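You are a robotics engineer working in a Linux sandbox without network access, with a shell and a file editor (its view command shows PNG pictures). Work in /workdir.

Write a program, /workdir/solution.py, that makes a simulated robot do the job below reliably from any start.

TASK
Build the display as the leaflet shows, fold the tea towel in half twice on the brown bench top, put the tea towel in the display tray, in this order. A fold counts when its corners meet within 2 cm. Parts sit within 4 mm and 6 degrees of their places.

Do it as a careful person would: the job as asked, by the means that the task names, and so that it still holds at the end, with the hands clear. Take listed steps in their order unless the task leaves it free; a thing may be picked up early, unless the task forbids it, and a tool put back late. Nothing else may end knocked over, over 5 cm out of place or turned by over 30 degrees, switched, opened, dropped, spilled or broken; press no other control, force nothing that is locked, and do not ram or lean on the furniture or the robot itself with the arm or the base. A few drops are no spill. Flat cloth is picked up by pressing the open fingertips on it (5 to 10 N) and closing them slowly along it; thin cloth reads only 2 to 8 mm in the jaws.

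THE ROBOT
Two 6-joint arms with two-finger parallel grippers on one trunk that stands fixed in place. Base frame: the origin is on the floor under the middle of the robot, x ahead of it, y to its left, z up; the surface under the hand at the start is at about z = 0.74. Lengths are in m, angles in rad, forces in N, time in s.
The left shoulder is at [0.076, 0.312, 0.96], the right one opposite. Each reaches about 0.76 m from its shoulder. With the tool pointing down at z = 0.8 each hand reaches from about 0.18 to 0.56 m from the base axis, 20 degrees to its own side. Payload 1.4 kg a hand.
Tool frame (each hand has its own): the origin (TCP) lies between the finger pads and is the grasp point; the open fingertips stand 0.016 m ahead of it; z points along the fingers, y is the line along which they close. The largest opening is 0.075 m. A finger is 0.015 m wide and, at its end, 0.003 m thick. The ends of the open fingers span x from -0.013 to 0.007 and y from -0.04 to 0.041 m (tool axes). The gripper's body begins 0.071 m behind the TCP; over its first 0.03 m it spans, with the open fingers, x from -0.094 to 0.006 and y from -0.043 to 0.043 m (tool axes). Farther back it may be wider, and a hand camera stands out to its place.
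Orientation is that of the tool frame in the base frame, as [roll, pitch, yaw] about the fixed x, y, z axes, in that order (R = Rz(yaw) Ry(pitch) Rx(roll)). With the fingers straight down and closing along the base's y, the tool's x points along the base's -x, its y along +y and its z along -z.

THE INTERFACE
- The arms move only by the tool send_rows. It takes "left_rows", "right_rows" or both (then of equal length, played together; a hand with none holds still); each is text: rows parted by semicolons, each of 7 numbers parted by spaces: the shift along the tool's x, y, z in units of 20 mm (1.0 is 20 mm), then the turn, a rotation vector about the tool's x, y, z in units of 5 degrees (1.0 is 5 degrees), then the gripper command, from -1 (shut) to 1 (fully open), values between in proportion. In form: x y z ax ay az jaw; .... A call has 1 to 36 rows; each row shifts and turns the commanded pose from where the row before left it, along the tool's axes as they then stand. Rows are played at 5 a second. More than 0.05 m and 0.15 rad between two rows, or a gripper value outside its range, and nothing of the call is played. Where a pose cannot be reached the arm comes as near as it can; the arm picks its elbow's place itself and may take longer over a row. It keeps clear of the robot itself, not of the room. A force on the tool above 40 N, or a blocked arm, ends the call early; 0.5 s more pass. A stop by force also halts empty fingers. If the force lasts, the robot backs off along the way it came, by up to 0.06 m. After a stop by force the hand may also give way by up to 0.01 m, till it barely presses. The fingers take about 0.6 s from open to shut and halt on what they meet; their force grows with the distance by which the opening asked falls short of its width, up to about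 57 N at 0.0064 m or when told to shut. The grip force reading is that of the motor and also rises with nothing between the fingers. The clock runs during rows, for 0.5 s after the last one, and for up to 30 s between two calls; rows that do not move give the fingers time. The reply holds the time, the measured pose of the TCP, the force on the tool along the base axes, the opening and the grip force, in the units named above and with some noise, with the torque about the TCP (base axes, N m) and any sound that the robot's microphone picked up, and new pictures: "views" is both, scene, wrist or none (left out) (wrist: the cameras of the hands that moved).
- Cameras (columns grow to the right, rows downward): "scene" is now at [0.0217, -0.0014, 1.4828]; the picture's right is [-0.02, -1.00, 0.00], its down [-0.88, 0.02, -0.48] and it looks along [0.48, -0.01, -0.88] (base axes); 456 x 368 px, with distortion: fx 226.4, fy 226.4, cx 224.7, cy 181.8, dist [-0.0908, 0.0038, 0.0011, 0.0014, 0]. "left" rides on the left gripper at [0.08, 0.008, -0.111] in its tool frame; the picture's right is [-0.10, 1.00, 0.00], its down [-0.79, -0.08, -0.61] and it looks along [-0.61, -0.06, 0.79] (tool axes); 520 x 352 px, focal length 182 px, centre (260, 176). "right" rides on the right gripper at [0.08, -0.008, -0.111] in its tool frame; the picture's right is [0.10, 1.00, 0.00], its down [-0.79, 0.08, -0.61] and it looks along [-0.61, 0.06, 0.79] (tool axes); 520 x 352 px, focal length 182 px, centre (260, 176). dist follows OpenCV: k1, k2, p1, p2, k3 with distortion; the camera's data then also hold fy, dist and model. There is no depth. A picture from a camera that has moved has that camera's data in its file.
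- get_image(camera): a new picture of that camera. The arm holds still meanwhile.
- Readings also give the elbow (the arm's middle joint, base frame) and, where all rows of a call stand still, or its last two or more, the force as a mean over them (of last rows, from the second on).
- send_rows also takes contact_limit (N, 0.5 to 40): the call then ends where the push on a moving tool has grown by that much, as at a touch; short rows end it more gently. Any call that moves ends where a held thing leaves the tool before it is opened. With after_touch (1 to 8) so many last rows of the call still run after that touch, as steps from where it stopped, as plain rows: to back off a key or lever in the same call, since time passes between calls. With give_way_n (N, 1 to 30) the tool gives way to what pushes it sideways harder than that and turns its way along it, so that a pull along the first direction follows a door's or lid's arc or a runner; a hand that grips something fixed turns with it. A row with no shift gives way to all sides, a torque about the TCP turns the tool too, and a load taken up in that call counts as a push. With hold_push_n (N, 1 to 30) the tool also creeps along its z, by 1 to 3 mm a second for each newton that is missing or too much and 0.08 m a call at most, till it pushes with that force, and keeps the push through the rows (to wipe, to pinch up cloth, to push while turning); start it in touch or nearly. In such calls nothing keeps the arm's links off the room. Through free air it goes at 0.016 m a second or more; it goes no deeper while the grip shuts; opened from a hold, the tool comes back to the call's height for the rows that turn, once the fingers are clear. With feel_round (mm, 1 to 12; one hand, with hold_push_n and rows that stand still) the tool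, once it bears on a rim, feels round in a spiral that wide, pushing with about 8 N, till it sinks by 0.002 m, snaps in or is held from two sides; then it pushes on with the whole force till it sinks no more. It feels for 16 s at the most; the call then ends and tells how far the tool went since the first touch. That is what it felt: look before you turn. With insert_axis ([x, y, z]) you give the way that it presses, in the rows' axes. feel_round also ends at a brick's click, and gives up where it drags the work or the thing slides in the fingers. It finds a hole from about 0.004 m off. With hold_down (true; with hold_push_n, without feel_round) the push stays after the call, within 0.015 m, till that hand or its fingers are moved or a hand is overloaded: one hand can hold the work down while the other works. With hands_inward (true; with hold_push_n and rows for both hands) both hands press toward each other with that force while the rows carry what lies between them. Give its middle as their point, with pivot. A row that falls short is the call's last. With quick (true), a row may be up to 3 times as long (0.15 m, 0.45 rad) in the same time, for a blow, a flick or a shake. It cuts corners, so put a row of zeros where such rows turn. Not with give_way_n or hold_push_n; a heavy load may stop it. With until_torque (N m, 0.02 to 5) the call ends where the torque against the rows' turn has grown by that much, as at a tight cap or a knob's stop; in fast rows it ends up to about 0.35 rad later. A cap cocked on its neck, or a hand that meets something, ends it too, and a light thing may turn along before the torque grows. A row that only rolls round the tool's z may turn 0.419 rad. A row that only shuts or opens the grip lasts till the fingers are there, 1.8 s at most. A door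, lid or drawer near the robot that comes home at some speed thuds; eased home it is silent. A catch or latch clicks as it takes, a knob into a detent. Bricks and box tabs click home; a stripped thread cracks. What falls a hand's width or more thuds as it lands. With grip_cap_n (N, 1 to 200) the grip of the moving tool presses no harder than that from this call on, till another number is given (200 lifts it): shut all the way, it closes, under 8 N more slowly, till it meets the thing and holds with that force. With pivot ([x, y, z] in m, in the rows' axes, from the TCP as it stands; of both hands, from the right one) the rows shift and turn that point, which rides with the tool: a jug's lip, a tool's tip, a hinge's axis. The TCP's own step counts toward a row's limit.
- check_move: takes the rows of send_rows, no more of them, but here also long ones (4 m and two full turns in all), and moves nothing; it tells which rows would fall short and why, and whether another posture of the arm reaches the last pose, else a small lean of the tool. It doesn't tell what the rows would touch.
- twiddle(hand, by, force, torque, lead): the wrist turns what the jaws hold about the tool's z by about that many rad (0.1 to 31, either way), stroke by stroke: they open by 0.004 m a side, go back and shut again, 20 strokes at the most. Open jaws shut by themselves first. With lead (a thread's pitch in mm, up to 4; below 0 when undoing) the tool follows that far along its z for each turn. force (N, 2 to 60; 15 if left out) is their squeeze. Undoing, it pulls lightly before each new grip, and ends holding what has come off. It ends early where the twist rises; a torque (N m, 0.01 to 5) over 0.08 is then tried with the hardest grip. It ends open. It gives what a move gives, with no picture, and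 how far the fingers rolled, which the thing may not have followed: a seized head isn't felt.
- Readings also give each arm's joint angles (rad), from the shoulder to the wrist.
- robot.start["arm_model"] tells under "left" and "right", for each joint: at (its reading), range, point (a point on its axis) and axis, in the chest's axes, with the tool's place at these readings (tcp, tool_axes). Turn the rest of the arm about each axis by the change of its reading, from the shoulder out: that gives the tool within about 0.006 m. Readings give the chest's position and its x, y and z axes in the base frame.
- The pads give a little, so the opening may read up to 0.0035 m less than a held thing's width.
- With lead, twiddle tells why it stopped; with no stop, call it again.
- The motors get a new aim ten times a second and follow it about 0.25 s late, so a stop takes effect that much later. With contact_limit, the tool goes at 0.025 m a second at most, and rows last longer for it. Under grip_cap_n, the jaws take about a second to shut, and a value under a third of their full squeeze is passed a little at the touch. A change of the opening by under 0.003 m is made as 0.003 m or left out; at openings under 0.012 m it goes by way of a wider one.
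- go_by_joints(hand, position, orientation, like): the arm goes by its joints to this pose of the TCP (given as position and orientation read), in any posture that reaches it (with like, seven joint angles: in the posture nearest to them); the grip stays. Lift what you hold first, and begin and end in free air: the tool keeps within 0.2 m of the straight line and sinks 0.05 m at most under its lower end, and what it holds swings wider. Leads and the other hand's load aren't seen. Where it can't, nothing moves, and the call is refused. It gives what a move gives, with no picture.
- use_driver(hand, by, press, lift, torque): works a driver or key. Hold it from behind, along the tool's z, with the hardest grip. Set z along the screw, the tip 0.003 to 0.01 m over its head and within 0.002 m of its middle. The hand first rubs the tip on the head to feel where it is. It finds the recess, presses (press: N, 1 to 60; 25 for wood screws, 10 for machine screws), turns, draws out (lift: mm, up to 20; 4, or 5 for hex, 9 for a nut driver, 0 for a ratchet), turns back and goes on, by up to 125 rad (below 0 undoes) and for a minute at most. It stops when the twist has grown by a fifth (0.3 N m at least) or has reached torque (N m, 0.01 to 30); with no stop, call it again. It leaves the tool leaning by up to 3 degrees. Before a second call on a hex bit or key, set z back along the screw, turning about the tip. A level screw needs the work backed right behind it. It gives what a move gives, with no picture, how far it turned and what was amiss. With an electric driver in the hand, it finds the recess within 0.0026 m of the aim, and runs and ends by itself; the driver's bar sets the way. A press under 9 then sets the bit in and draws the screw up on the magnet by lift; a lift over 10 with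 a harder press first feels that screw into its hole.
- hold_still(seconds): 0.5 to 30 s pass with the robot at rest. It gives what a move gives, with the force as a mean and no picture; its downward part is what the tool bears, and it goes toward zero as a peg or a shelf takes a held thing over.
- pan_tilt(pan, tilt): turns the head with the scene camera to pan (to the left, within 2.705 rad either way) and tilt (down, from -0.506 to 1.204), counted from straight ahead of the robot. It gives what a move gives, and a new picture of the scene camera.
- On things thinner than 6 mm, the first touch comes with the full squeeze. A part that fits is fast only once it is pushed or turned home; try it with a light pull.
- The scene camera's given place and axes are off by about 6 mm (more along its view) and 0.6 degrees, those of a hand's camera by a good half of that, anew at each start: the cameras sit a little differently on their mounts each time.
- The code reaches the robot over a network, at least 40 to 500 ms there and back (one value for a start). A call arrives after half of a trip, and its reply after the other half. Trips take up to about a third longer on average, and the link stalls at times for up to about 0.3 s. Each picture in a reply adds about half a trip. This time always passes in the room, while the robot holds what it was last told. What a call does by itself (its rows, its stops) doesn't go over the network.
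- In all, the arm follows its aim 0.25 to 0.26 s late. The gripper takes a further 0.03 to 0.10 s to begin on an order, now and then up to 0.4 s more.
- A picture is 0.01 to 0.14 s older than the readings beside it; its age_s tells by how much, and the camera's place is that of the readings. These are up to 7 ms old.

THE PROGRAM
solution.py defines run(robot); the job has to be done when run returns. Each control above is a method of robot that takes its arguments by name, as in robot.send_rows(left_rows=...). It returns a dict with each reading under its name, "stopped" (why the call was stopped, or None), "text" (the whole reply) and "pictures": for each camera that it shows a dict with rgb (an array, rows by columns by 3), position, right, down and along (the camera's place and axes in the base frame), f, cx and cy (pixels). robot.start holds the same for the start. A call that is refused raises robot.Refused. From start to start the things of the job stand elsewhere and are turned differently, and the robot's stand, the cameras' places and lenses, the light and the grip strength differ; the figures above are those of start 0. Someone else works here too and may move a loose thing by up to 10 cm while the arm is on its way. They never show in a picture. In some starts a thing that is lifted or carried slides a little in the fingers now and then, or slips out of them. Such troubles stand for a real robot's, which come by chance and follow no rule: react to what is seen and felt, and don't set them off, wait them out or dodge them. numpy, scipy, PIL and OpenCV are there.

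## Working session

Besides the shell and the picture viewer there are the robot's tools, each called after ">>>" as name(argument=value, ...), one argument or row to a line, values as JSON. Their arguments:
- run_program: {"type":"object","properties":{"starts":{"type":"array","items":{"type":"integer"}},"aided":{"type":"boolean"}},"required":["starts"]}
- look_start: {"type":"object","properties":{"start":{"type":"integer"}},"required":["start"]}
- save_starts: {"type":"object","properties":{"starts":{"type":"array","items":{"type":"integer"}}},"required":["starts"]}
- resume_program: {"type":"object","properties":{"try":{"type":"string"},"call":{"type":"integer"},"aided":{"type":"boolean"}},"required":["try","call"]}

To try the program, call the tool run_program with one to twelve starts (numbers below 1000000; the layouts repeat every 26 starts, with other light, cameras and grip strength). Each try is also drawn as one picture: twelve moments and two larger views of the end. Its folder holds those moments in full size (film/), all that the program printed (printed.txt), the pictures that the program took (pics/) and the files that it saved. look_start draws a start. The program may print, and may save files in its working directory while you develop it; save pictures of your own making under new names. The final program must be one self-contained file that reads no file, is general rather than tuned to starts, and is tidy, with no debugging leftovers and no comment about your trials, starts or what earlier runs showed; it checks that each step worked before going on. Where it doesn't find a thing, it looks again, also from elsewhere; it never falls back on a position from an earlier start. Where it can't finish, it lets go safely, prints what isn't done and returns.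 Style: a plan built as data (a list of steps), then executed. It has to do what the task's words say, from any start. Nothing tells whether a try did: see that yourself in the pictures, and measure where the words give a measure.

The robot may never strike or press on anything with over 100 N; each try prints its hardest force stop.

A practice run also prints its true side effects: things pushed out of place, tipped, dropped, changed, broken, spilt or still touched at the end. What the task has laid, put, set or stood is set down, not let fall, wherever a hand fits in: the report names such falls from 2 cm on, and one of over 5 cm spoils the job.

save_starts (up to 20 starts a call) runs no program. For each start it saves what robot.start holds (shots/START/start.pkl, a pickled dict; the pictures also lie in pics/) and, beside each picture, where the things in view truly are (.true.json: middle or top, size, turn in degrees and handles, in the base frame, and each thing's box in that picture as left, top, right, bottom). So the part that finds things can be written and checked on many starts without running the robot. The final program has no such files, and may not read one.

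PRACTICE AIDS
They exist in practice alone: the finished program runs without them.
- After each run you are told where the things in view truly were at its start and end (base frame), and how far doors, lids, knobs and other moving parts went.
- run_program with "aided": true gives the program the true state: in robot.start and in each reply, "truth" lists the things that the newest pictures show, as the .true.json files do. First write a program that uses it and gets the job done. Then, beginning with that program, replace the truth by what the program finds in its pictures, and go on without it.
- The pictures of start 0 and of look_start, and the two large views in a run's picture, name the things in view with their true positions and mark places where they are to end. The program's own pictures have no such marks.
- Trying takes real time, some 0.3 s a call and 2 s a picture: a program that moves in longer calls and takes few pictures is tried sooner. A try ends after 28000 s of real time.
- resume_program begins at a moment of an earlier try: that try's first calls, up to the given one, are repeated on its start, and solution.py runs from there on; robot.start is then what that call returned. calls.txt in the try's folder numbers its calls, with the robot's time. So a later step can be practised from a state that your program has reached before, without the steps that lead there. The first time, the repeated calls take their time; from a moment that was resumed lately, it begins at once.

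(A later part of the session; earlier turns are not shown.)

```bash
cd /workdir && cat src/i_world.py src/k_survey.py
```

```text
STANDING = spread(np.array([12, 12, 0.3]), np.array([0.05, 0.05, 6]))
UNEVEN = spread(np.array([2, 2, 1]), np.array([1.5, 1.5, 3]))
SEATED = spread(np.array([0.5, 0.4, 0.4]), np.array([1.2, 1.2, 1.2]))
JAW_SHADE = slabs((-0.06, 0.005, -0.02, 0.02, -0.06), (-0.06, 0.005, -0.02, 0.02, 0.016))
FINGERTIP = np.array([0.0047, 0.002, 0.0164])
CHECK, STRIPE = 0.046, 0.015
FACING = np.array([[1.0, 0, 0], [0, 1, 0], [-1, 0, 0], [0, -1, 0]])


class Thing(Frame):
    """A rigid thing in the room."""

    def __init__(self, belief, name, shape):
        super().__init__(belief, None, pose(), STANDING)
        self.name, self.shape, self.known, self.play = name, shape, False, STANDING

    def put(self, parent, T, doubt, play):
        """Believes the thing to be at T, fixed to a parent; `play` is how far it may come to shift there."""
        self.reset(parent, T, doubt)
        self.known, self.play = True, play

    @property
    def solids(self):
        return placed(self.shape.solids, self.T) if self.known else []

    @property
    def middle(self):
        return apply(self.T, self.shape.middle)

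    @property
    def corners(self):
        return apply(self.T, self.shape.corners)


def doubt_about(point, R, doubt, T):
    """A doubt given about a point along the axes R, in the axes of a thing at T."""
    A = np.linalg.solve(twist_map(T), twist_map(pose(point, R)))
    return A @ doubt @ A.T


def on_bench(T, rest=pose()):
    """The pose near T at which a thing lies flat on the bench, in one of its ways to rest."""
    flat = pose(UP * BENCH_Z, rz(heading_of(T[:3, :3] @ rest[0, :3]))) @ rest
    return shifted(flat, (T - flat)[:3, 3] * (1, 1, 0))


class Sighting:
    """Points of a frame and the pixels at which they were seen."""

    def __init__(self, points, uv):
        self.points, self.uv = np.repeat(points, 2, 0), np.repeat(uv, 2, 0)
        self.normals, self.weights = np.tile(np.eye(2), (len(uv), 1)), np.full(2 * len(uv), 1 / 0.4 ** 2)


class Outline:
    """The towel as it lies: a rectangle on the bench, and the points at which its sides were last seen."""

    def __init__(self, T, size):
        self.T, self.size, self.seen = T, np.array(size, float), [np.zeros((0, 3))] * 4

    @property
    def middle(self):
        return self.T[:3, 3]

    @property
    def corners(self):
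        return apply(self.T, lattice((-0.5, 0.5), (-0.5, 0.5), (0, 0), (2, 2, 1)) * np.r_[self.size, 0])

    def bulge(self, side):
        """How far the middle of a side stands out beyond its ends."""
        P = apply(inv(self.T), self.seen[side])
        along = P @ FACING[side - 1] * 2 / self.size[1 - side % 2]
        return -np.polyfit(along, P @ FACING[side], 2)[0] if len(P) > 20 else 0.0

    def complete(self, size):
        """Places a side that is hidden or hangs over the bench's edge by the opposite side and the towel's known size."""
        for k, out in enumerate(FACING):
            if len(self.seen[k]) < 0.6 * len(self.seen[k - 2]) and self.T[0, :3] @ out < -0.7:
                self.T = self.T @ pose(out * (size - self.size)[k % 2] / 2)
                self.size[k % 2] = size[k % 2]

    def fit(self, seen):
        """Moves the sides onto points that were seen on them; a side without any follows the opposite one."""
        side = np.concatenate([np.full(len(points), k) for k, points in enumerate(seen)])
        P, n = apply(inv(self.T), np.vstack(seen)), FACING[side]
        A, b = np.c_[np.eye(4)[side], np.cross(P, n)[:, 2]], (P * n).sum(1) - np.tile(self.size / 2, 2)[side]
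        habit = np.array([[1, 0, 1, 0, 0], [0, 1, 0, 1, 0]])
        prior, weights = habit.T @ habit * 0.3 + np.eye(5) * 1e-4, np.ones(len(b))
        for width in (0.01, 0.005, 0.003, 0.003):
            d = np.linalg.solve(A.T @ (A * weights[:, None]) + prior, A.T @ (b * weights))
            weights = 1 / (1 + ((A @ d - b) / width) ** 2)
        self.T = self.T @ pose(R=rz(-d[4])) @ pose([*(d[:2] - d[2:4]) / 2, 0])
        self.size, self.seen = self.size + d[:2] + d[2:4], seen


class World:
    """What is known of the robot and the things around it, and how pictures add to that."""

    def __init__(self, robot):
        self.belief = Belief()
        self.rig = Rig(robot, self.belief)
        self.arm = self.rig.arm
        self.neck = Frame(self.belief, None, stated_pose(robot.start["pictures"]["scene"]), spread(0.5, 0.05))
        self.head = Frame(self.belief, self.neck, pose(), spread(np.array([6, 6, 10]), 0.6))
        self.things = [Thing(self.belief, name, shape) for name, shape in (
            ("leaflet", LEAFLET), ("tray", TRAY), ("post block", BLOCK), ("sign", SIGN), ("label", LABEL),
            ("hoop", HOOP), ("first post", POST), ("second post", POST))]
        self.leaflet, self.tray, self.block, self.sign, self.label, self.hoop, *self.posts = self.things
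        self.towel, self.front, self.stripes, self.rail_votes = None, None, np.ones(2), 0.0

    def picture(self, camera):
        picture = self.rig.robot.get_image(camera=camera)["pictures"][camera]
        return View(picture, self.head if camera == "scene" else self.arm[camera].camera)

    def turn_head(self, pan, tilt):
        picture = self.rig.take(self.rig.robot.pan_tilt(pan=pan, tilt=tilt))["pictures"]["scene"]
        self.neck.local = stated_pose(picture)
        return View(picture, self.head)

    def screens(self, view, thing=None):
        """Everything that can hide a thing in this view."""
        out = [(s, T, 0.001) for other in self.things if other is not thing for s, T in other.solids]
        out += [(s, T, 0.004) for s, T in BEAM[:1]]
        for arm in self.arm.values():
            if view.camera is arm.camera:
                out += [(s, T, 0.002) for s, T in fingers(arm.tool, arm.width) + placed(PALM, arm.tool)]
                if thing and thing.shape is POST and thing.parent is arm.hand:
                    out.append((JAW_SHADE, arm.tool, 0.0))
            else:
                out += [(s, T, 0.004) for s, T in arm.solids(arm.q, arm.width)]
        return out

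    def sight_fingertips(self, side):
        """Calibrates where the hand's camera sits from its open fingertips before a light wall."""
        arm, view = self.arm[side], self.picture(side)
        tips = np.array([FINGERTIP * (1, s, 1) + (0, s * arm.width / 2, 0) for s in (-1, 1)])
        grey, found = view.rgb.mean(2), []
        offsets = np.stack(np.meshgrid(*[np.arange(-14, 14, 0.25)] * 2), -1)
        for tip in tips:
            guess, back = view.project(apply(arm.tool, [tip, tip - (0.01, 0, 0.02)]))
            patch = sample(grey, guess + offsets)
            labels, _ = ndimage.label(patch < (np.percentile(patch, 3) + np.percentile(patch, 70)) / 2)
            finger = offsets[labels == 1 + np.bincount(labels.ravel(), minlength=2)[1:].argmax()]
            if not len(finger):
                return False
            reach = finger @ unit(guess - back)
            found.append(guess + finger[reach > reach.max() - 0.6].mean(0))
        return self.belief.fuse(view, arm.hand, Sighting(tips, np.array(found)), 20)

    def see(self, view, thing):
        """Refines the pose of a thing near where it is believed. Returns whether it was recognised, None if hidden."""
        shape, screens = thing.shape, self.screens(view, thing)
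        shown, whole = (len(in_sight(view, shape, thing.T, some)[0]) for some in (screens, []))
        if not thing.known or shown < max(15, 0.3 * whole):
            return None
        if shape is HOOP and abs(unit(thing.middle - view.T[:3, 3]) @ thing.T[:3, 1]) < 0.3:
            return None
        doubt = self.belief.between(thing, view.camera) + spread(0.7, 0.4)
        match = max((Match(view, shape, anneal(view, shape, thing.T, 2 * doubt, screens, stages), doubt, screens)
                     for stages in (FINE, COARSE)), key=lambda match: match.merit)
        if match.quality < 0.75:
            wide = doubt + thing.play
            moved = Match(view, shape, anneal(view, shape, thing.T, wide, screens), wide, screens)
            if moved.good and moved.merit > match.merit + 0.18:
                self.belief.forget(thing, thing.play, 1.0)
                match = moved
        if match.good and not self.belief.fuse(view, thing, match, 35):
            self.belief.forget(thing, thing.play, 1.0)
            return self.belief.fuse(view, thing, match, 70)
        return match.good if match.count >= 15 else None

    def orient_tray(self, view):
        """Counts what a picture tells about which end of the tray has the rail, and turns the belief if need be."""
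        tray, screens = self.tray, self.screens(view, self.tray)
        doubt = self.belief.between(tray, view.camera) + spread(np.array([3, 10, 0.5]), np.array([0.2, 0.2, 1]))
        kept, turned = (Match(view, TRAY, anneal(view, TRAY, T, doubt, screens), doubt, screens)
                        for T in (tray.T, tray.T @ pose([0, -0.012, 0], rz(np.pi))))
        self.rail_votes += kept.merit - turned.merit
        if self.rail_votes < 0:
            tray.put(None, on_bench(turned.T), STANDING, STANDING)
            self.rail_votes *= -1
            self.see(view, tray)

    def seeds(self, view, thing, rest, near, radius):
        """Spots on the bench where the picture has the colour of a thing that rests this way."""
        shape, cell = thing.shape, 0.005
        z = BENCH_Z + apply(rest, shape.middle)[2]
        xs, ys = np.arange(0.12, 0.95, cell), np.arange(-0.85, 0.85, cell)
        P = np.stack(np.meshgrid(xs, ys, [z], indexing="ij"), -1).reshape(-1, 3)
        uv = view.project(P)
        tint, blue = (sample(view.tint(colour), uv) * view.shows(uv) for colour in (shape.colour, "blue"))
        size = 0.15 * np.ptp(shape.corners, axis=0).max() / cell
        blobs = (ndimage.gaussian_filter((tint - blue).reshape(len(xs), -1), size)
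                 - 1.8 * ndimage.gaussian_filter(tint.reshape(len(xs), -1), 4 * size))
        peaks = ((blobs == ndimage.maximum_filter(blobs, 7)) & (blobs > 0.02)).ravel()
        peaks = np.nonzero(peaks & (np.linalg.norm(P[:, :2] - near[:2], axis=1) < radius))[0]
        peaks = peaks[~hidden(view.T[:3, 3], P[peaks], self.screens(view, thing))]
        return P[peaks[np.argsort(-blobs.ravel()[peaks])[:10]]]

    def find(self, view, thing, near, radius, any_way=False, seeds=None):
        """Searches a part of the bench for a thing. Returns whether it was found."""
        shape, screens, guesses = thing.shape, self.screens(view, thing), []
        size = np.ptp(shape.corners, axis=0).max()
        shifts = lattice((-0.12 * size, 0.12 * size), (-0.12 * size, 0.12 * size), (0, 0), (7, 7, 1))
        for rest in shape.rests if any_way else shape.rests[:1]:
            for seed in self.seeds(view, thing, rest, near, radius) if seeds is None else seeds:
                tries = []
                for yaw in np.radians(np.arange(0, 360, 12)):
                    T = pose(R=rz(yaw)) @ rest
                    T = shifted(T, seed - apply(T, shape.middle))
                    scores = rate(view, shape, T, np.c_[shifts @ T[:3, :3], 0 * shifts], screens, 2.0)
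                    tries.append((scores.max(), shifted(T, shifts[scores.argmax()]), rest))
                guesses += sorted(tries, key=lambda guess: -guess[0])[:3]
        best, others = None, [s for other in self.things if other is not thing and not other.parent for s in other.solids]
        for _, T, rest in sorted(guesses, key=lambda guess: -guess[0])[:6]:
            play = doubt_about(apply(T, shape.middle), np.eye(3), STANDING + any_way * UNEVEN, T)
            doubt = play + doubt_about(apply(T, shape.middle), np.eye(3), spread(np.array([30 * size] * 2 + [2]), 0.6), T)
            T = anneal(view, shape, T, doubt, screens)
            for start in [T] + [T @ pose([0, y, 0], rz(np.pi)) for y in (0, -0.024) if shape is TRAY]:
                match = Match(view, shape, start, doubt, screens)
                if match.good and match.score > 0.8 and (best is None or match.score > best[0].score) and (
                        any_way or clearance(placed(shape.solids, match.T), others) > -0.004):
                    best = match, on_bench(match.T, rest), play
        if best is None:
            return False
        thing.put(None, best[1], best[2], best[2])
        self.belief.fuse(view, thing, best[0])
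        return True

    def cloth_map(self, view, cell):
        """The bench from above: places, how blue each one is, and whether the picture shows it."""
        xs, ys = np.arange(0.1, 0.9, cell), np.arange(-0.8, 0.7, cell)
        P = np.stack(np.meshgrid(xs, ys, [BENCH_Z + 0.002], indexing="ij"), -1)[:, :, 0]
        uv = view.project(P)
        shown = view.shows(uv)
        shown[shown] = ~hidden(view.T[:3, 3], P[shown], self.screens(view))
        return P, uv, shown

    def find_towel(self, view):
        """Finds the towel's rough outline as the largest patch with its blue in it, near where it is expected."""
        P, uv, shown = self.cloth_map(view, 0.004)
        blue = (sample(view.tint("blue"), uv) > 0.6) & shown
        pale = ndimage.binary_opening((sample(view.tones(), uv)[..., 0] > 0.33) & shown)
        labels, count = ndimage.label(pale & ndimage.binary_dilation(blue, iterations=4))
        away = np.linalg.norm(P[blue] - (self.towel.middle if self.towel else (0.42, 0, BENCH_Z)), axis=1)
        votes = np.bincount(labels[blue], np.exp(-(away / 0.35) ** 2), count + 2)[1:]
        if votes.max() < 200:
            return False
        middle, size, turn = cv2.minAreaRect(P[labels == 1 + votes.argmax()][:, :2].astype(np.float32))
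        quarters = round((turn - (np.degrees(heading_of(self.towel.T[:3, 0])) if self.towel else 90)) / 90)
        before = self.towel
        self.towel = Outline(pose([*middle, BENCH_Z], rz(np.radians(turn - 90 * quarters))), size[::1 - 2 * (quarters % 2)])
        self.trace_towel(view)
        if before:
            self.towel.complete(before.size)
        self.front = self.bench_front(view) or self.front or self.towel.corners[:, 0].min() - 0.025
        return True

    def bench_front(self, view):
        """Where the bench begins, judged by its far edge before the pale wall; None if that is unseen."""
        P = lattice((0.7, 1.3), (-0.45, 0.45), (BENCH_Z, BENCH_Z), (200, 31, 1)).reshape(31, -1, 3)
        uv = view.project(P)
        shown = view.shows(uv)
        shown[shown] = ~hidden(view.T[:3, 3], P[shown], self.screens(view))
        wood = np.clip((0.22 - sample(view.tones(), uv)[..., 0]) / 0.15, -1, 1) * shown
        ends = [row[k, 0] for row, tone, k in zip(P, wood, np.cumsum(wood, 1).argmax(1))
                if 20 < k < 180 and tone[k - 20:k].mean() > 0.6 and tone[k:k + 20].mean() < -0.5]
        return np.percentile(ends, 65) - BENCH_DEPTH if len(ends) > 4 else None

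    def read_stripes(self, view):
        """Notes to which side of the flat towel's middle the stripe lies, along the axis that runs across the picture."""
        axis = np.abs(self.towel.T[1, :2]).argmax()
        self.stripes[axis] = np.sign(self.stripe(view, self.towel.T @ pose(R=rz(axis * np.pi / 2)), 0.12, 0.1) or 1)

    def stripe(self, view, T, length=CHECK, width=0.02):
        """How far along x the towel's nearest light stripe lies from the origin of a frame on it; None if unseen."""
        local = lattice((-length, length), (-width, width), (0.004, 0.004), (90, 15, 1))
        P = apply(T, local)
        uv = view.project(P)
        shown = view.shows(uv) & ~hidden(view.T[:3, 3], P, self.screens(view))
        angles = local[shown, :1] * 2 * np.pi / CHECK * (1, 2, 3)
        terms = np.c_[np.cos(angles), np.sin(angles), np.ones(len(angles))]
        fit = np.linalg.lstsq(terms, -sample(view.tones(), uv)[shown, 0], rcond=None)[0]
        if shown.mean() < 0.3 or np.hypot(fit[0], fit[3]) < 0.06:
            return None
        return np.arctan2(fit[3], fit[0]) * CHECK / (2 * np.pi)

    def cloth_strip(self, view, T):
        """The cloth's tones along a frame's x axis, every half millimetre; NaN where they are hidden."""
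        P = apply(T, lattice((-0.1, 0.1), (-0.008, 0.016), (0, 0), (401, 9, 1))).reshape(9, -1, 3)
        uv = view.project(P)
        shown = view.shows(uv)
        shown[shown] = ~hidden(view.T[:3, 3], P[shown], self.screens(view))
        return np.where(shown, sample(view.tones(), uv)[..., 0], np.nan)

    def cloth_edge(self, view, T, half, out, reach=0.03):
        """Points at which the cloth ends, sought across a line that runs to either side of a frame's y axis."""
        count = int(half / 0.0025)
        P = apply(T, lattice((-half, half), (out - reach, out + reach), (0, 0), (count, int(reach / 0.0005), 1)))
        P = P.reshape(-1, count, 3).swapaxes(0, 1)
        uv = view.project(P)
        shown = view.shows(uv)
        shown[shown] = ~hidden(view.T[:3, 3], P[shown], self.screens(view))
        cloth = np.clip((sample(view.tones(), uv)[..., 0] - 0.3) / 0.15, -1, 1) * shown
        ends = np.clip(np.cumsum(cloth, 1).argmax(1), 8, P.shape[1] - 10)
        return np.array([(row[k] + row[k + 1]) / 2 for row, tone, k in zip(P, cloth, ends)
                         if tone[k - 8:k].mean() > 0.6 and tone[k + 2:k + 9].mean() < -0.6]).reshape(-1, 3)

    def trace_towel(self, view):
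        """Refines the towel's outline from its edges in a picture."""
        towel = self.towel
        seen = [self.cloth_edge(view, towel.T @ pose(UP * 0.002, rz((k - 1) * np.pi / 2)), towel.size[1 - k % 2] / 2 - 0.008,
                                towel.size[k % 2] / 2) for k in range(4)]
        if sum(map(len, seen)) > 10:
            towel.fit(seen)


CALIBRATION_VIEWS = [(0.3, 0, 0.6), (0.27, 0.9, 0.35), (0.27, 0, -0.15), (0.27, -0.9, 0.35), (0.24, 0, 0.2)]
BLOCK_PLACES = (0.05, -0.06, -0.015)


class Surveyor(Mover):
    """Looks for things and keeps track of them."""

    def look(self, camera, things):
        """Takes a picture and returns those of the things that it confirms."""
        view = self.world.picture(camera)
        return [thing for thing in things if self.world.see(view, thing)]

    def calibrate_cameras(self):
        self.rig.set_jaws({side: OPENING for side in SIDE})
        for side in SIDE:
            self.park(side)
            for turn in (0.3, -0.6, 0.9, None):
                if self.world.sight_fingertips(side):
                    break
                if turn is None:
                    raise Trouble(f"the {side} fingertips cannot be made out")
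                self.go(side, self.arm[side].tool @ pose(R=rx(turn * 0.5) @ ry(0.1)))

    def fill_block(self, view):
        """Tells the block's ends apart by the hoop, and puts the hoop and the posts in their holes."""
        world, block = self.world, self.world.block
        scores = [rate(view, HOOP, block.T @ pose([s * BLOCK_PLACES[0], 0, 0.004]), np.zeros((1, 6)), [], 1.2)[0]
                  for s in (1, -1)]
        if scores[1] > scores[0]:
            block.reset(None, block.T @ pose(R=rz(np.pi)), STANDING)
        for thing, x in zip([world.hoop, *world.posts], BLOCK_PLACES):
            thing.put(block, block.T @ pose([x, 0, 0.004]), SEATED, SEATED)

    def find_missing(self, view):
        world = self.world
        if world.towel is None and not world.find_towel(view):
            return
        middle = world.towel.middle
        if not world.leaflet.known:
            behind = lattice((0.28, 0.46), (-0.08, 0.08), (0.133, 0.133), (3, 3, 1)) + middle
            world.find(view, world.leaflet, middle, 1.0, seeds=behind)
        for thing in (world.tray, world.block, world.sign, world.label):
            if not thing.known and world.find(view, thing, middle, 0.72) and thing is world.block:
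                self.fill_block(view)
        if world.tray.known:
            world.orient_tray(view)

    def missing(self):
        return [thing.name for thing in self.world.things[1:] if not thing.known] + ["towel"] * (self.world.towel is None)

    def survey(self):
        """Finds everything with the head, or else with the hands' cameras."""
        world = self.world
        for pan in (0.0, 0.3, -0.3):
            self.find_missing(world.turn_head(pan, 1.1))
            if not self.missing():
                break
        if pan:
            world.turn_head(0.0, 1.1)
        for side in SIDE:
            for y in (0.45, 0.25) if self.missing() else ():
                for T in self.viewpoints(side, np.array([0.45, -SIDE[side] * y, BENCH_Z]), [(0.42, 0, 0.3)]):
                    self.go(side, T)
                    self.find_missing(world.picture(side))
        if self.missing():
            raise Trouble("not found: " + ", ".join(self.missing()))

    def calibrate_arm(self, side):
        """Looks at the things on one side from several postures, which shows the joints' offsets."""
        world = self.world
        things = [world.tray] if side == "right" else [world.block, world.sign, world.label, world.hoop, *world.posts]
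        target = np.mean([thing.middle for thing in things[:4]], 0)
        good = 0
        for T in self.viewpoints(side, target, CALIBRATION_VIEWS):
            self.go(side, T)
            view = world.picture(side)
            seen = [thing for thing in things if world.see(view, thing)]
            good += bool(seen)
            if world.tray in seen:
                world.orient_tray(view)
        if good < 2:
            raise Trouble(f"the {side} camera recognises too little")

    def confirm(self, camera, thing):
        """Makes sure in a new picture that a thing is where it is believed, or finds it close by."""
        world, view = self.world, self.world.picture(camera)
        hosts = [thing]
        while isinstance(hosts[0].parent, Thing):
            hosts.insert(0, hosts[0].parent)
        seen = [world.see(view, host) for host in hosts]
        if seen[0] is False and hosts[0].parent is None and not seen[-1]:
            before = hosts[0].T
            if world.find(view, hosts[0], hosts[0].middle, 0.16):
                if hosts[0] is not world.tray and hosts[0].T[:3, 0] @ before[:3, 0] < 0:
                    hosts[0].put(None, hosts[0].T @ pose(R=rz(np.pi)), STANDING, STANDING)
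                seen = [world.see(view, host) for host in hosts]
        if seen[-1] is False:
            raise Trouble(f"the {thing.name} is not where it was")

    def locate(self, thing):
        """Makes sure with the head's camera, or else with a hand's, where a thing is."""
        try:
            self.confirm("scene", thing)
        except Trouble:
            side = "left" if thing.middle[1] > -0.1 else "right"
            self.make_way(OTHER[side], thing.middle)
            for T in islice(self.viewpoints(side, thing.middle, CALIBRATION_VIEWS), 1):
                self.go(side, T)
            self.confirm(side, thing)
```

```bash
cd /workdir && cat src/l_grasps.py src/m_hands.py src/n_display.py
```

```text
PAD = 0.011
X_AXIS, Y_AXIS = np.eye(3)[:2]


class Grasp:
    """A way to hold a shape: the tool's pose in the shape's frame, the width held, and how awkward it is."""

    def __init__(self, T, width, cost=0.0):
        self.T, self.width, self.cost = T, width, cost
        self.aim, self.opening = T, min(OPENING, width + 0.026)

    def askew(self, angle):
        """This grasp begun at an angle, for a thing that turns into it as the fingers shut."""
        grasp = Grasp(self.T, self.width, self.cost + 1.5 + abs(angle))
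        grasp.aim, grasp.opening = pose(R=rz(angle)) @ self.T, 0.06
        return grasp


def fan(point, closing, approach, tilts, width, cost):
    """Grasps with the pads at a point and the camera to either side, tilted (degrees) about the closing line."""
    out = []
    for y in (closing, -closing):
        for tilt in np.radians(tilts):
            z = rot(-y * tilt) @ approach
            T = pose(point - z * PAD, np.column_stack([np.cross(y, z), y, z]))
            out.append(Grasp(T, width, cost + 0.3 * (tilt - 0.05) ** 2))
    return out


def board_grasps(thickness, height, aside):
    """Across a board's faces from above, and across its height for when it lies flat."""
    out = [g for x in (0, -aside, aside)
           for g in fan((x, 0, height - 0.016), Y_AXIS, -UP, range(-45, 76, 15), thickness, 0.5 * bool(x))]
    return out + [g for x in (-aside, aside) for s in (-1, 1)
                  for g in fan((x, s * (thickness / 2 - 0.008), height / 2), UP, s * Y_AXIS, range(-30, 46, 15), height, 1.0)]


def all_grasps():
    label = board_grasps(0.012, 0.046, 0.022) + fan((0, 0, 0.03), X_AXIS, -UP, range(-30, 76, 15), 0.07, 2.0)
    post = [g for a in np.arange(12) * np.pi / 12 for z, tilts in ((0.097, (0, 30, 50, 70, 90, -90)), (0.06, (-55,)))
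            for g in fan((0, 0, z), rz(a) @ X_AXIS, -UP, tilts, 2 * DOWEL, 0.0)]
    hoop = fan((0, 0, 0.057), X_AXIS, -UP, range(-90, 91, 15), 0.062, 0.4)
    for a in np.radians(np.arange(-90, 91, 22.5)):
        hoop += fan(UP * 0.057 + ry(a) @ UP * 0.016, Y_AXIS, -ry(a) @ UP, (-20, 0, 20), 0.008, 0.15 * a * a)
    hoop += [g.askew(angle) for g in hoop if g.cost < 0.3 for angle in (-0.6, -0.35, 0.35, 0.6)]
    grasps = {LABEL: label, SIGN: board_grasps(0.02, 0.05, 0.035), POST: post, HOOP: hoop}
    return {shape: sorted((g for g in some if clearance(placed(PALM, g.T), placed(shape.solids, pose())) > 0.005),
                          key=lambda g: g.cost) for shape, some in grasps.items()}


GRASPS = all_grasps()
TRAY_GRASPS = [g for point, closing, width in
               [((x, y, 0.018), X_AXIS, 0.006) for x in (-0.1145, 0.1145) for y in (-0.08, 0, 0.07)]
               + [((x, -0.159, 0.018), Y_AXIS, 0.006) for x in (-0.05, 0.05)]
               for g in fan(point, closing, -UP, range(-30, 46, 15), width, 0.0)]


GRIPPED = spread(np.array([2.5, 0.4, 2.5]), np.array([1.2, 2.5, 1.2]))
SLIDING = spread(np.array([5, 0.4, 6]), np.array([2, 9, 2]))
LOOSE = 0.012


class Handler(Surveyor):
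    """Picks things up, hands them over and sets them down."""

    def holder(self, thing):
        return next((side for side in SIDE if thing in self.held(side)), None)

    def can_hold(self, side, thing, grasp, T, margin=0.007, leaving=False):
        """Whether a hand can come to a thing at T for this grasp, or else leave it there."""
        G, width = (grasp.T, min(OPENING, grasp.width + LOOSE)) if leaving else (grasp.aim, grasp.opening)
        poses = [drawn_back(T @ G, back) for back in (0, 0.04)]
        if min(self.arm[side].ease(P) for P in poses) < 0.1 * self.care:
            return False
        obstacles = self.obstacles(side, [thing], other_arm=False)
        return all(self.fits(side, P, obstacles, margin, width=width, load=False) for P in poses)

    def can_lift(self, side, T, height):
        return self.arm[side].ease(shifted(T, UP * height)) > 0.03

    def grip(self, side, thing, grasp):
        """Shuts the fingers on a thing, which from then on rides with the hand."""
        arm = self.arm[side]
        self.rig.set_jaws({side: 0.0}, rows=2 + int((grasp.opening - grasp.width) / 0.008))
        if not -0.005 < arm.width - grasp.width < 0.004:
            self.let_go(side, grasp.opening)
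            raise Trouble(f"the {side} hand missed the {thing.name}")
        G = grasp.T @ inv(thing.T @ grasp.aim) @ arm.tool
        R = G[:3, :3]
        axis = np.cross(R[:, 1], grasp.T[:3, 1])
        G = pose(G[:3, 3] - grasp.T[:3, 1] * ((G[:3, 3] - grasp.T[:3, 3]) @ grasp.T[:3, 1]), rot(axis) @ R)
        T, pads = arm.tool @ inv(G), apply(arm.tool, UP * PAD)
        thing.put(arm.hand, T, *(doubt_about(pads, arm.tool[:3, :3], doubt, T) for doubt in (GRIPPED, SLIDING)))
        arm.holding = arm.width

    def open_hand(self, side, opening=OPENING, rows=1):
        for _ in range(3):
            if abs(self.arm[side].width - opening) < 0.004 or self.rig.set_jaws({side: opening}, rows, 4 - rows // 2):
                return

    def let_go(self, side, opening, back=0.05):
        """Opens the fingers and draws the hand away from where it held."""
        arm = self.arm[side]
        self.open_hand(side, opening, 4)
        self.rig.move(side, drawn_back(arm.tool, back), 0.012, free=arm.aim_known)

    def come_to(self, side, thing, grasp):
        """Brings the open fingers round a thing, watching it on the way."""
        arm = self.arm[side]
        self.open_hand(side, grasp.opening)
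        for _ in range(3):
            before = thing.T
            self.go(side, self.stand_off(side, before @ grasp.aim, 0.07))
            self.confirm(side, thing)
            if gap(before, thing.T)[0] < 0.015:
                break
        if not self.fits(side, thing.T @ grasp.aim, self.obstacles(side, [thing], False), 0, 0, width=grasp.opening):
            raise Trouble(f"the {thing.name} is not to be had this way")
        self.rig.move(side, drawn_back(thing.T @ grasp.aim, 0.035), 0.012)
        self.confirm(side, thing)
        self.rig.settle({side: drawn_back(thing.T @ grasp.aim, 0.035)}, 0.0015 if grasp.opening < OPENING else 0.0007)
        self.rig.move(side, thing.T @ grasp.aim, 0.008)
        self.rig.settle({side: thing.T @ grasp.aim}, 0.0015, 2)

    def stand_off(self, side, T, farthest):
        """The pose drawn back along the fingers, as far as there is room."""
        obstacles = self.obstacles(side)
        poses = [drawn_back(T, back) for back in np.arange(farthest, 0.04, -0.01)]
        return next((P for P in poses if self.fits(side, P, obstacles, 0.006)), drawn_back(T, 0.04))

    def pick(self, side, thing, grasp):
        arm, height = self.arm[side], 0.04
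        self.make_way(OTHER[side], thing.middle)
        self.come_to(side, thing, grasp)
        self.grip(side, thing, grasp)
        self.rig.move(side, shifted(arm.tool, UP * height), 0.006)
        self.check_hold(side, thing)

    def check_hold(self, side, thing):
        """Makes sure that a thing is still in the fingers, and sees how it sits there."""
        if self.arm[side].width < self.arm[side].holding - 0.004:
            raise Trouble(f"the {thing.name} has left the fingers")
        self.look(side, [thing])

    def carry_to(self, side, thing, T):
        self.go(side, T @ inv(thing.local))
        self.check_hold(side, thing)

    def set_down(self, side, thing, T):
        arm = self.arm[side]
        self.make_way(OTHER[side], T[:3, 3])
        self.carry_to(side, thing, shifted(T, UP * 0.03))
        self.rig.move(side, shifted(T, UP * 0.008) @ inv(thing.local), 0.008)
        self.rig.settle({side: shifted(T, UP * 0.008) @ inv(thing.local)}, 0.0015, 2)
        self.rig.move(side, shifted(T, -UP * 0.006) @ inv(thing.local), 0.003, free=False)
        T, opening = shifted(T, (thing.T - T)[:3, 3] * (1, 1, 0)), min(OPENING, arm.width + 0.026)
        thing.put(None, T, *(doubt_about(T[:3, 3], np.eye(3), doubt, T) for doubt in (UNEVEN, STANDING + UNEVEN)))
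        self.let_go(side, opening)
        self.look(side, [thing])

    def hands_clear(self, given, taken, margin):
        """Whether the right hand can come to, and the left one leave, a thing that both hold in these ways."""
        stages = ((0, given.width, 0, taken.opening), (0, given.opening, 0, taken.width),
                  (0, given.width, 0.035, taken.opening), (0.035, given.opening, 0, taken.width))
        return all(clearance(hand_solids("left", drawn_back(given.T, a), wa),
                             hand_solids("right", drawn_back(taken.T, b), wb), margin) >= margin for a, wa, b, wb in stages)

    def meeting(self, thing, given, taken):
        """A pose in the air at which a thing can pass from the left hand to the right one, or None."""
        grasps, rated = {"left": given, "right": taken}, []
        for k, R in enumerate(Rotation.random(600, 0).as_matrix()):
            T = pose(np.array([0.34 + 0.04 * (k % 3), 0, 0.88 + 0.04 * (k % 2)]) - R @ thing.shape.middle, R)
            if all(self.arm[side].ease(T @ g.T) > 0.15 * self.care for side, g in grasps.items()):
                rated.append((sum(self.arm[side].comfort(T @ g.T) for side, g in grasps.items()) + 0.1 * R[2, 2], T))
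        for _, T in sorted(rated, key=lambda entry: -entry[0])[:6]:
            if all(self.can_hold(side, thing, g, T, 0.025) for side, g in grasps.items()):
                left, right = (self.arm[s].solids(self.arm[s].solve(T @ g.T), g.opening) for s, g in grasps.items())
                if min(clearance(left[-4:], right), clearance(left, right[-4:])) > 0.012 + 0.013 * self.care:
                    return T
        return None

    def hand_over(self, thing, taken, T):
        """Passes a thing from the left hand to the right one."""
        left = self.arm["left"]
        self.make_way("right", T[:3, 3])
        self.carry_to("left", thing, T)
        opening = min(OPENING, left.width + 0.026)
        self.come_to("right", thing, taken)
        self.grip("right", thing, taken)
        self.let_go("left", opening, 0.06)
        self.check_hold("right", thing)


LABEL_DEPTH, POST_DEPTH, SIGN_DEPTH, HOOP_DEPTH = 0.014, 0.022, 0.02, 0.018
WATCH_VIEWS = [(heading, tilt, aside) for heading in (-0.9, -0.6, -0.3, 0, 0.3, 0.6) for tilt in (1.1, 0.9, 0.7)
               for aside in (-0.5, 0, 0.5)]


# Ways into a tight socket. A part leans so that one corner dips in, slides to the socket's wall and is stood up
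# against that. Each way gives that corner and where it first touches (mm along and across), then its stages: the
# lean along and across and the twist (degrees), and the force along, across and up (N).
PEG_WAY = ((0, 6), (0, -4), [(0, 20, 0, 0, 3, -2), (0, 20, 0, 0, 2, -3), (0, 0, 0, 0, 1.2, -3.5)])
WAYS = {
    POST: PEG_WAY,
    HOOP: PEG_WAY,
    SIGN: ((0, 6), (0, 4), [(0, 20, 0, 0, -2.5, -2), (0, 20, 0, 1.5, -1.2, -2), (0, 20, 0, -1.5, -1.2, -2),
                            (0, 0, 0, 0, -1, -4)]),
    LABEL: ((35, 6), (-4, -4), [(7, 20, 3, 3, 2.5, -2), (7, 20, 3, 3, 0.6, -2), (0, 20, 3, 1.5, 0.3, -2.5),
                                (0, 20, 0, 0, 2, -2), (0, 0, 0, 0, 1.2, -4)]),
}


class Socket:
    """The place of a part: its pose on the thing that takes it, and how deep it goes in there."""

    def __init__(self, host, point, depth):
        self.host, self.local, self.depth = host, pose(np.array(point) - UP * depth), depth
        self.misses = 0

    @property
    def T(self):
        return self.host.T @ self.local


class Entry:
    """One way of a part into its socket: its turn there, and the directions along and across."""

    def __init__(self, socket, shape, turn, along, across):
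        self.socket, self.turn, self.axes = socket, pose(R=rz(turn)), np.array([along, across, UP])
        corner, start, stages = WAYS[shape]
        self.corner, self.start = np.array(corner) @ self.axes[:2] / 1000, np.array([*start, 0.0])
        self.leans, self.forces = np.hsplit(np.array(stages, float), 2)

    @property
    def seat(self):
        return self.socket.T @ self.turn

    def pose(self, lean, at):
        """The part's pose at this lean, with its corner so many mm from the socket's mouth."""
        place = self.corner + UP * self.socket.depth + at @ self.axes / 1000
        R = rot(np.cross(*self.axes[:2]) * np.radians(lean[2])) @ rot(np.cross(UP, np.radians(lean) @ self.axes))
        return self.socket.T @ pose(place, R) @ pose(-self.corner) @ self.turn

    def over(self, height):
        return self.pose(self.leans[0], self.start + UP * height)

    def holds(self, T):
        """Whether a part at T sits in the socket."""
        off = inv(self.seat) @ T
        return np.hypot(*off[:2, 3]) < 0.009 and off[2, 3] < 0.004 and off[2, 2] > np.cos(0.14)

    def reached(self, T):
        """Where the corner is, with the part at T."""
        place = apply(inv(self.socket.T) @ T @ inv(self.turn), self.corner)
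        return self.axes @ (place - self.corner - UP * self.socket.depth) * 1000


class Builder(Handler):
    """Moves the tray and fits the parts of the display."""

    def tray_path(self, goal):
        """Poses that slide the tray toward a goal, swerving round the towel and the leaflet."""
        world = self.world
        outlines = [world.towel.corners] + [world.leaflet.corners] * world.leaflet.known
        return slide_path(on_bench(world.tray.T), goal, TRAY.corners, outlines, 0.02)

    def move_tray(self, goal):
        tray, arm = self.world.tray, self.arm["right"]
        for _ in range(4):
            self.locate(tray)
            path = self.tray_path(goal)
            distance, angle = gap(tray.T, path[-1])
            if distance < 0.02 and angle < 0.1:
                return
            for count in (len(path), len(path) * 2 // 3, len(path) // 3):
                poses = [tray.T] + path[:count][::-3]
                rated = [(min(min(arm.ease(T @ g.T) for T in poses), 0.3) - 0.3 * g.cost, g) for g in TRAY_GRASPS]
                grasp = next((g for ease, g in sorted(rated, key=lambda entry: -entry[0])
                              if ease > 0.03 and self.can_hold("right", tray, g, tray.T, 0.008)), None)
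                if grasp:
                    self.drag_tray(grasp, goal, count / len(path))
                    break
        raise Trouble("the tray does not get to its place")

    def drag_tray(self, grasp, goal, share):
        tray, arm = self.world.tray, self.arm["right"]
        self.come_to("right", tray, grasp)
        self.rig.set_jaws({"right": 0.0}, rows=5)
        path, G = self.tray_path(goal), inv(on_bench(tray.T)) @ arm.tool
        if arm.width > 0.002:
            self.rig.follow({"right": [T @ G for T in path[:round(len(path) * share)]]}, free=False)
            tray.put(None, on_bench(arm.tool @ inv(G)), STANDING, STANDING)
        self.let_go("right", grasp.opening, 0.07)
        self.look("right", [tray])

    def building_place(self):
        towel = self.world.towel.corners
        return pose([max(0.36, towel[:, 0].min() + 0.09), towel[:, 1].min() - 0.06 - RAIL_Y, BENCH_Z])

    def entries(self, part, grasp, socket):
        """The entries by which the right hand can bring a part into its socket with this grasp, the best first."""
        arm, count = self.arm["right"], 24 if part.shape is POST else 2
        obstacles = self.obstacles("right", [part], other_arm=False)

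        def awkward(turn):
            T = socket.T @ pose(R=rz(turn)) @ grasp.T
            return -arm.comfort(T) - 0.25 * T[1, 2]

        for turn in sorted(np.arange(count) * 2 * np.pi / count, key=awkward)[:8]:
            if not self.can_hold("right", part, grasp, socket.T @ pose(R=rz(turn)), 0.003, True):
                continue
            if part.shape in (POST, HOOP):
                closing = unit(rz(turn) @ grasp.T[:3, 1] * (1, 1, 0))
                ways = [(np.cross(closing, UP), s * closing) for s in (1, -1)]
            else:
                ways = [(a * X_AXIS, b * Y_AXIS) for a in (1, -1) for b in (1, -1)]
            entries = [Entry(socket, part.shape, turn, *axes) for axes in ways]
            for entry in sorted(entries, key=lambda e: (e.over(0) @ grasp.T)[2, 2] - arm.comfort(e.over(0) @ grasp.T)):
                tools = [entry.pose(lean, -UP * 5) @ grasp.T for lean in np.unique(entry.leans, axis=0)]
                if self.can_lift("right", entry.over(0) @ grasp.T, 0.025) and all(
                        self.fits("right", T, obstacles, 0.004, width=grasp.width, load=False) for T in tools):
                    yield entry

    def holds(self, part, T):
        """The ways in which a part can be picked up from T."""
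        sides = [side for side, s in SIDE.items() if s * T[1, 3] < 0.16 or self.care < 0.3]
        holds = [(side, g) for side in sides for g in GRASPS[part.shape]
                 if self.can_lift(side, T @ g.aim, 0.035) and self.can_hold(side, part, g, T)]
        return sorted(holds, key=lambda hold: hold[1].cost - 2 * min(0.25, self.arm[hold[0]].ease(T @ hold[1].aim)))

    def relay_places(self, part, rest):
        """Free poses between the arms at which a part can be set down and taken up again."""
        near = self.world.towel.corners[:, 0].min() + 0.02 + 0.3 * np.ptp(part.shape.corners, axis=0).max()
        others = [s for thing in self.world.things if thing is not part for s in thing.solids]
        for yaw in np.radians([0, 180, 25, -25, 155, 205, 55, -55, 125, 235, 90, 270]):
            for dx, y in ((0, 0), (0, 0.07), (0, -0.07), (0.06, 0)):
                T = pose([max(0.33, near) + dx, y, BENCH_Z + 0.001], rz(yaw)) @ rest
                if clearance(placed(part.shape.solids, T), others) >= 0.03:
                    yield T

    def way_on(self, part, holds, socket):
        """The best of these holds for getting a part to its socket, and the move that follows it; or None."""
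        fitting = cache(lambda grasp: any(self.entries(part, grasp, socket)))
        for side, grasp in holds:
            if side == "right" and (grasp.cost < 0.3 or part.shape in (POST, HOOP)) and fitting(grasp):
                return side, grasp, (self.insert, part, socket)
        if part.shape in (LABEL, SIGN):
            finals = [g for g in GRASPS[part.shape] if g.cost < 0.3 and fitting(g)]
            places = [T for T in self.relay_places(part, pose()) if any(self.can_hold("right", part, g, T) for g in finals)]
            for side, grasp in holds:
                for T in places:
                    if self.can_hold(side, part, grasp, T, leaving=True) and self.can_lift(side, T @ grasp.T, 0.04):
                        return side, grasp, (self.set_down, side, part, T)
        pairs = [(grasp, final) for side, grasp in holds if side == "left" for final in GRASPS[part.shape]
                 if final.cost < 1.3 and np.linalg.norm((grasp.T - final.T) @ (0, 0, PAD, 1)) > 0.012]
        for margin in (0.015, 0.007):
            for grasp, final in sorted(pairs, key=lambda pair: pair[0].cost + pair[1].cost):
                if fitting(final) and self.hands_clear(grasp, final, margin * max(self.care, 0.4)):
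                    T = self.meeting(part, grasp, final)
                    if T is not None:
                        return "left", grasp, (self.hand_over, part, final, T)
        return None

    def fit(self, part, socket):
        """Brings a part from wherever it is into its socket."""
        for _ in range(14):
            side = self.holder(part)
            if not side:
                self.locate(part)
                if part.parent is socket.host:
                    return
            for self.care in (1.0, 0.5, 0.15):
                holds = [(side, Grasp(inv(part.local), self.arm[side].width))] if side else self.holds(part, part.T)
                way = self.way_on(part, holds, socket)
                if way:
                    break
            else:
                raise Trouble(f"no way to get the {part.name} to its place")
            if side:
                way[2][0](*way[2][1:])
            else:
                self.pick(way[0], part, way[1])
        raise Trouble(f"the {part.name} does not get to its place")

    def watch_poses(self, part, entry):
        """Two poses from which the left camera sees a part over its socket from different sides, the better one last."""
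        left, right = self.arm["left"], self.arm["right"]
        tool, mouth = entry.seat @ inv(part.local), entry.seat[:3, 3] + UP * entry.socket.depth
        busy = [s for P in (shifted(tool, UP * 0.03), tool, drawn_back(tool, 0.04))
                for s in right.solids(right.need(P), right.width + LOOSE)]
        fixed = right.solids(right.q, right.width) + [s for thing in self.world.things if thing is not part for s in thing.solids]
        edges = apply(part.T, part.shape.edges[:, :3])
        marks, rated = edges[edges[:, 2] < part.middle[2]], []
        obstacles, outward = self.obstacles("left") + busy, heading_of(mouth - arm_base("left"))
        for heading, tilt, aside in WATCH_VIEWS:
            poses = (viewpoint(mouth, distance, outward + heading, tilt, aside) for distance in np.arange(0.19, 0.44, 0.04))
            P = next((P for P in poses if self.fits("left", P, obstacles, 0.03)), None)
            if P is None:
                continue
            eye = (P @ left.camera.local)[:3, 3]
            screens = [(s, Q, 0.002) for s, Q in fixed + fingers(P, OPENING)]
            sight = unit(mouth - eye)
            rated.append((0.3 * abs(sight @ right.tool[:3, 1]) + 0.8 * min(-sight[2], 0.45) - 0.1 * abs(aside)
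                          - hidden(eye, marks, screens).mean() - 2 * np.linalg.norm(eye - mouth), sight, P))
        if not rated:
            raise Trouble(f"the left camera gets no view of the {part.name}'s place")
        best = max(rated, key=lambda view: view[0])
        other = max(rated, key=lambda view: view[0] + np.linalg.norm(np.cross(view[1], best[1])))
        return [other[2], best[2]][other is best:]

    def insert(self, part, socket):
        arm, world = self.arm["right"], self.world
        entries = list(islice(self.entries(part, Grasp(inv(part.local), arm.width), socket), 1 + socket.misses % 4))
        entry = entries[socket.misses % 4 % len(entries)]
        display = [thing for thing in world.things if world.tray in (thing, thing.parent)]
        self.make_way("left", socket.T[:3, 3])
        self.open_hand("left")
        self.carry_to("right", part, entry.over(15))
        self.look("right", display)
        for P in self.watch_poses(part, entry):
            self.go("left", P)
            self.look("left", display + [part])
        self.look("right", display + [part])
        home = self.slide_in(part, entry)
        if home:
            world.tray.local = shifted(world.tray.T, (part.T - entry.seat)[:3, 3] * (0.7, 0.7, 0))
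            self.rig.move("right", arm.tool, free=False)
        world.belief.forget(world.tray, STANDING / 3, 1.0)
        world.belief.forget(part, part.play / 3, 1.0)
        if not (home and part in self.look_twice(display + [part]) and entry.holds(part.T)):
            socket.misses += 1
            self.rig.move("right", shifted(arm.tool, UP * (0.015 - entry.reached(part.T)[2] / 1000)), 0.003, free=False)
            return
        if part.shape is HOOP:
            self.rig.move("right", pose(part.T[:3, 3], entry.seat[:3, :3]) @ inv(part.local), turn=0.02, free=False)
        part.put(socket.host, entry.seat, SEATED, SEATED)
        self.let_go("right", arm.width + LOOSE)
        if part not in self.look_twice(display + [part]):
            raise Trouble(f"the {part.name} has not stayed in its place")

    def look_twice(self, things):
        return self.look("right", things) + self.look("left", things)

    def press(self, part, entry, stops):
        """Moves the part through leans, places of its corner and forces there. Returns where the corner gets to."""
        arm, path = self.arm["right"], []
        for lean, at, force in stops:
            T = entry.pose(lean, at)
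            corner = apply(T @ inv(entry.turn), entry.corner)
            path.append(arm.pressing(T @ inv(part.local), corner, entry.socket.T[:3, :3] @ (force @ entry.axes)))
        self.rig.track({"right": path}, free=False)
        return entry.reached(part.T)

    def slide_in(self, part, entry):
        """Feels a part into its socket. Returns whether the hand has gone all the way."""
        lean, force, depth = entry.leans[0], -1.5 * UP, entry.socket.depth * 1000
        kept = np.array([part.shape is LABEL, 1, 1])
        self.rig.move("right", entry.over(6) @ inv(part.local), 0.005)
        self.rig.settle({"right": entry.over(6) @ inv(part.local)}, 0.0015, 2)
        at = self.press(part, entry, [(lean, entry.start + UP * z, force * (z < 0)) for z in (3, 0, -1)])
        for next_lean, next_force in zip(entry.leans, entry.forces):
            count = 3 + int(np.abs(next_lean - lean).max() / 2.5)
            at = self.press(part, entry, [(lean + (next_lean - lean) * k / count, at * kept,
                                           force + (next_force - force) * min(1, k / 3)) for k in range(1, count + 1)])
            lean, force = next_lean, next_force
        for _ in range(4):
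            if at[2] < 1 - depth or np.hypot(*at[:2]) > 12:
                break
            before, at = at, self.press(part, entry, [(lean, at * kept - UP * z, -4 * UP) for z in (1, 2, 3)])
            if at[2] > before[2] - 1.5:
                break
        return at[2] < 4 - depth
```

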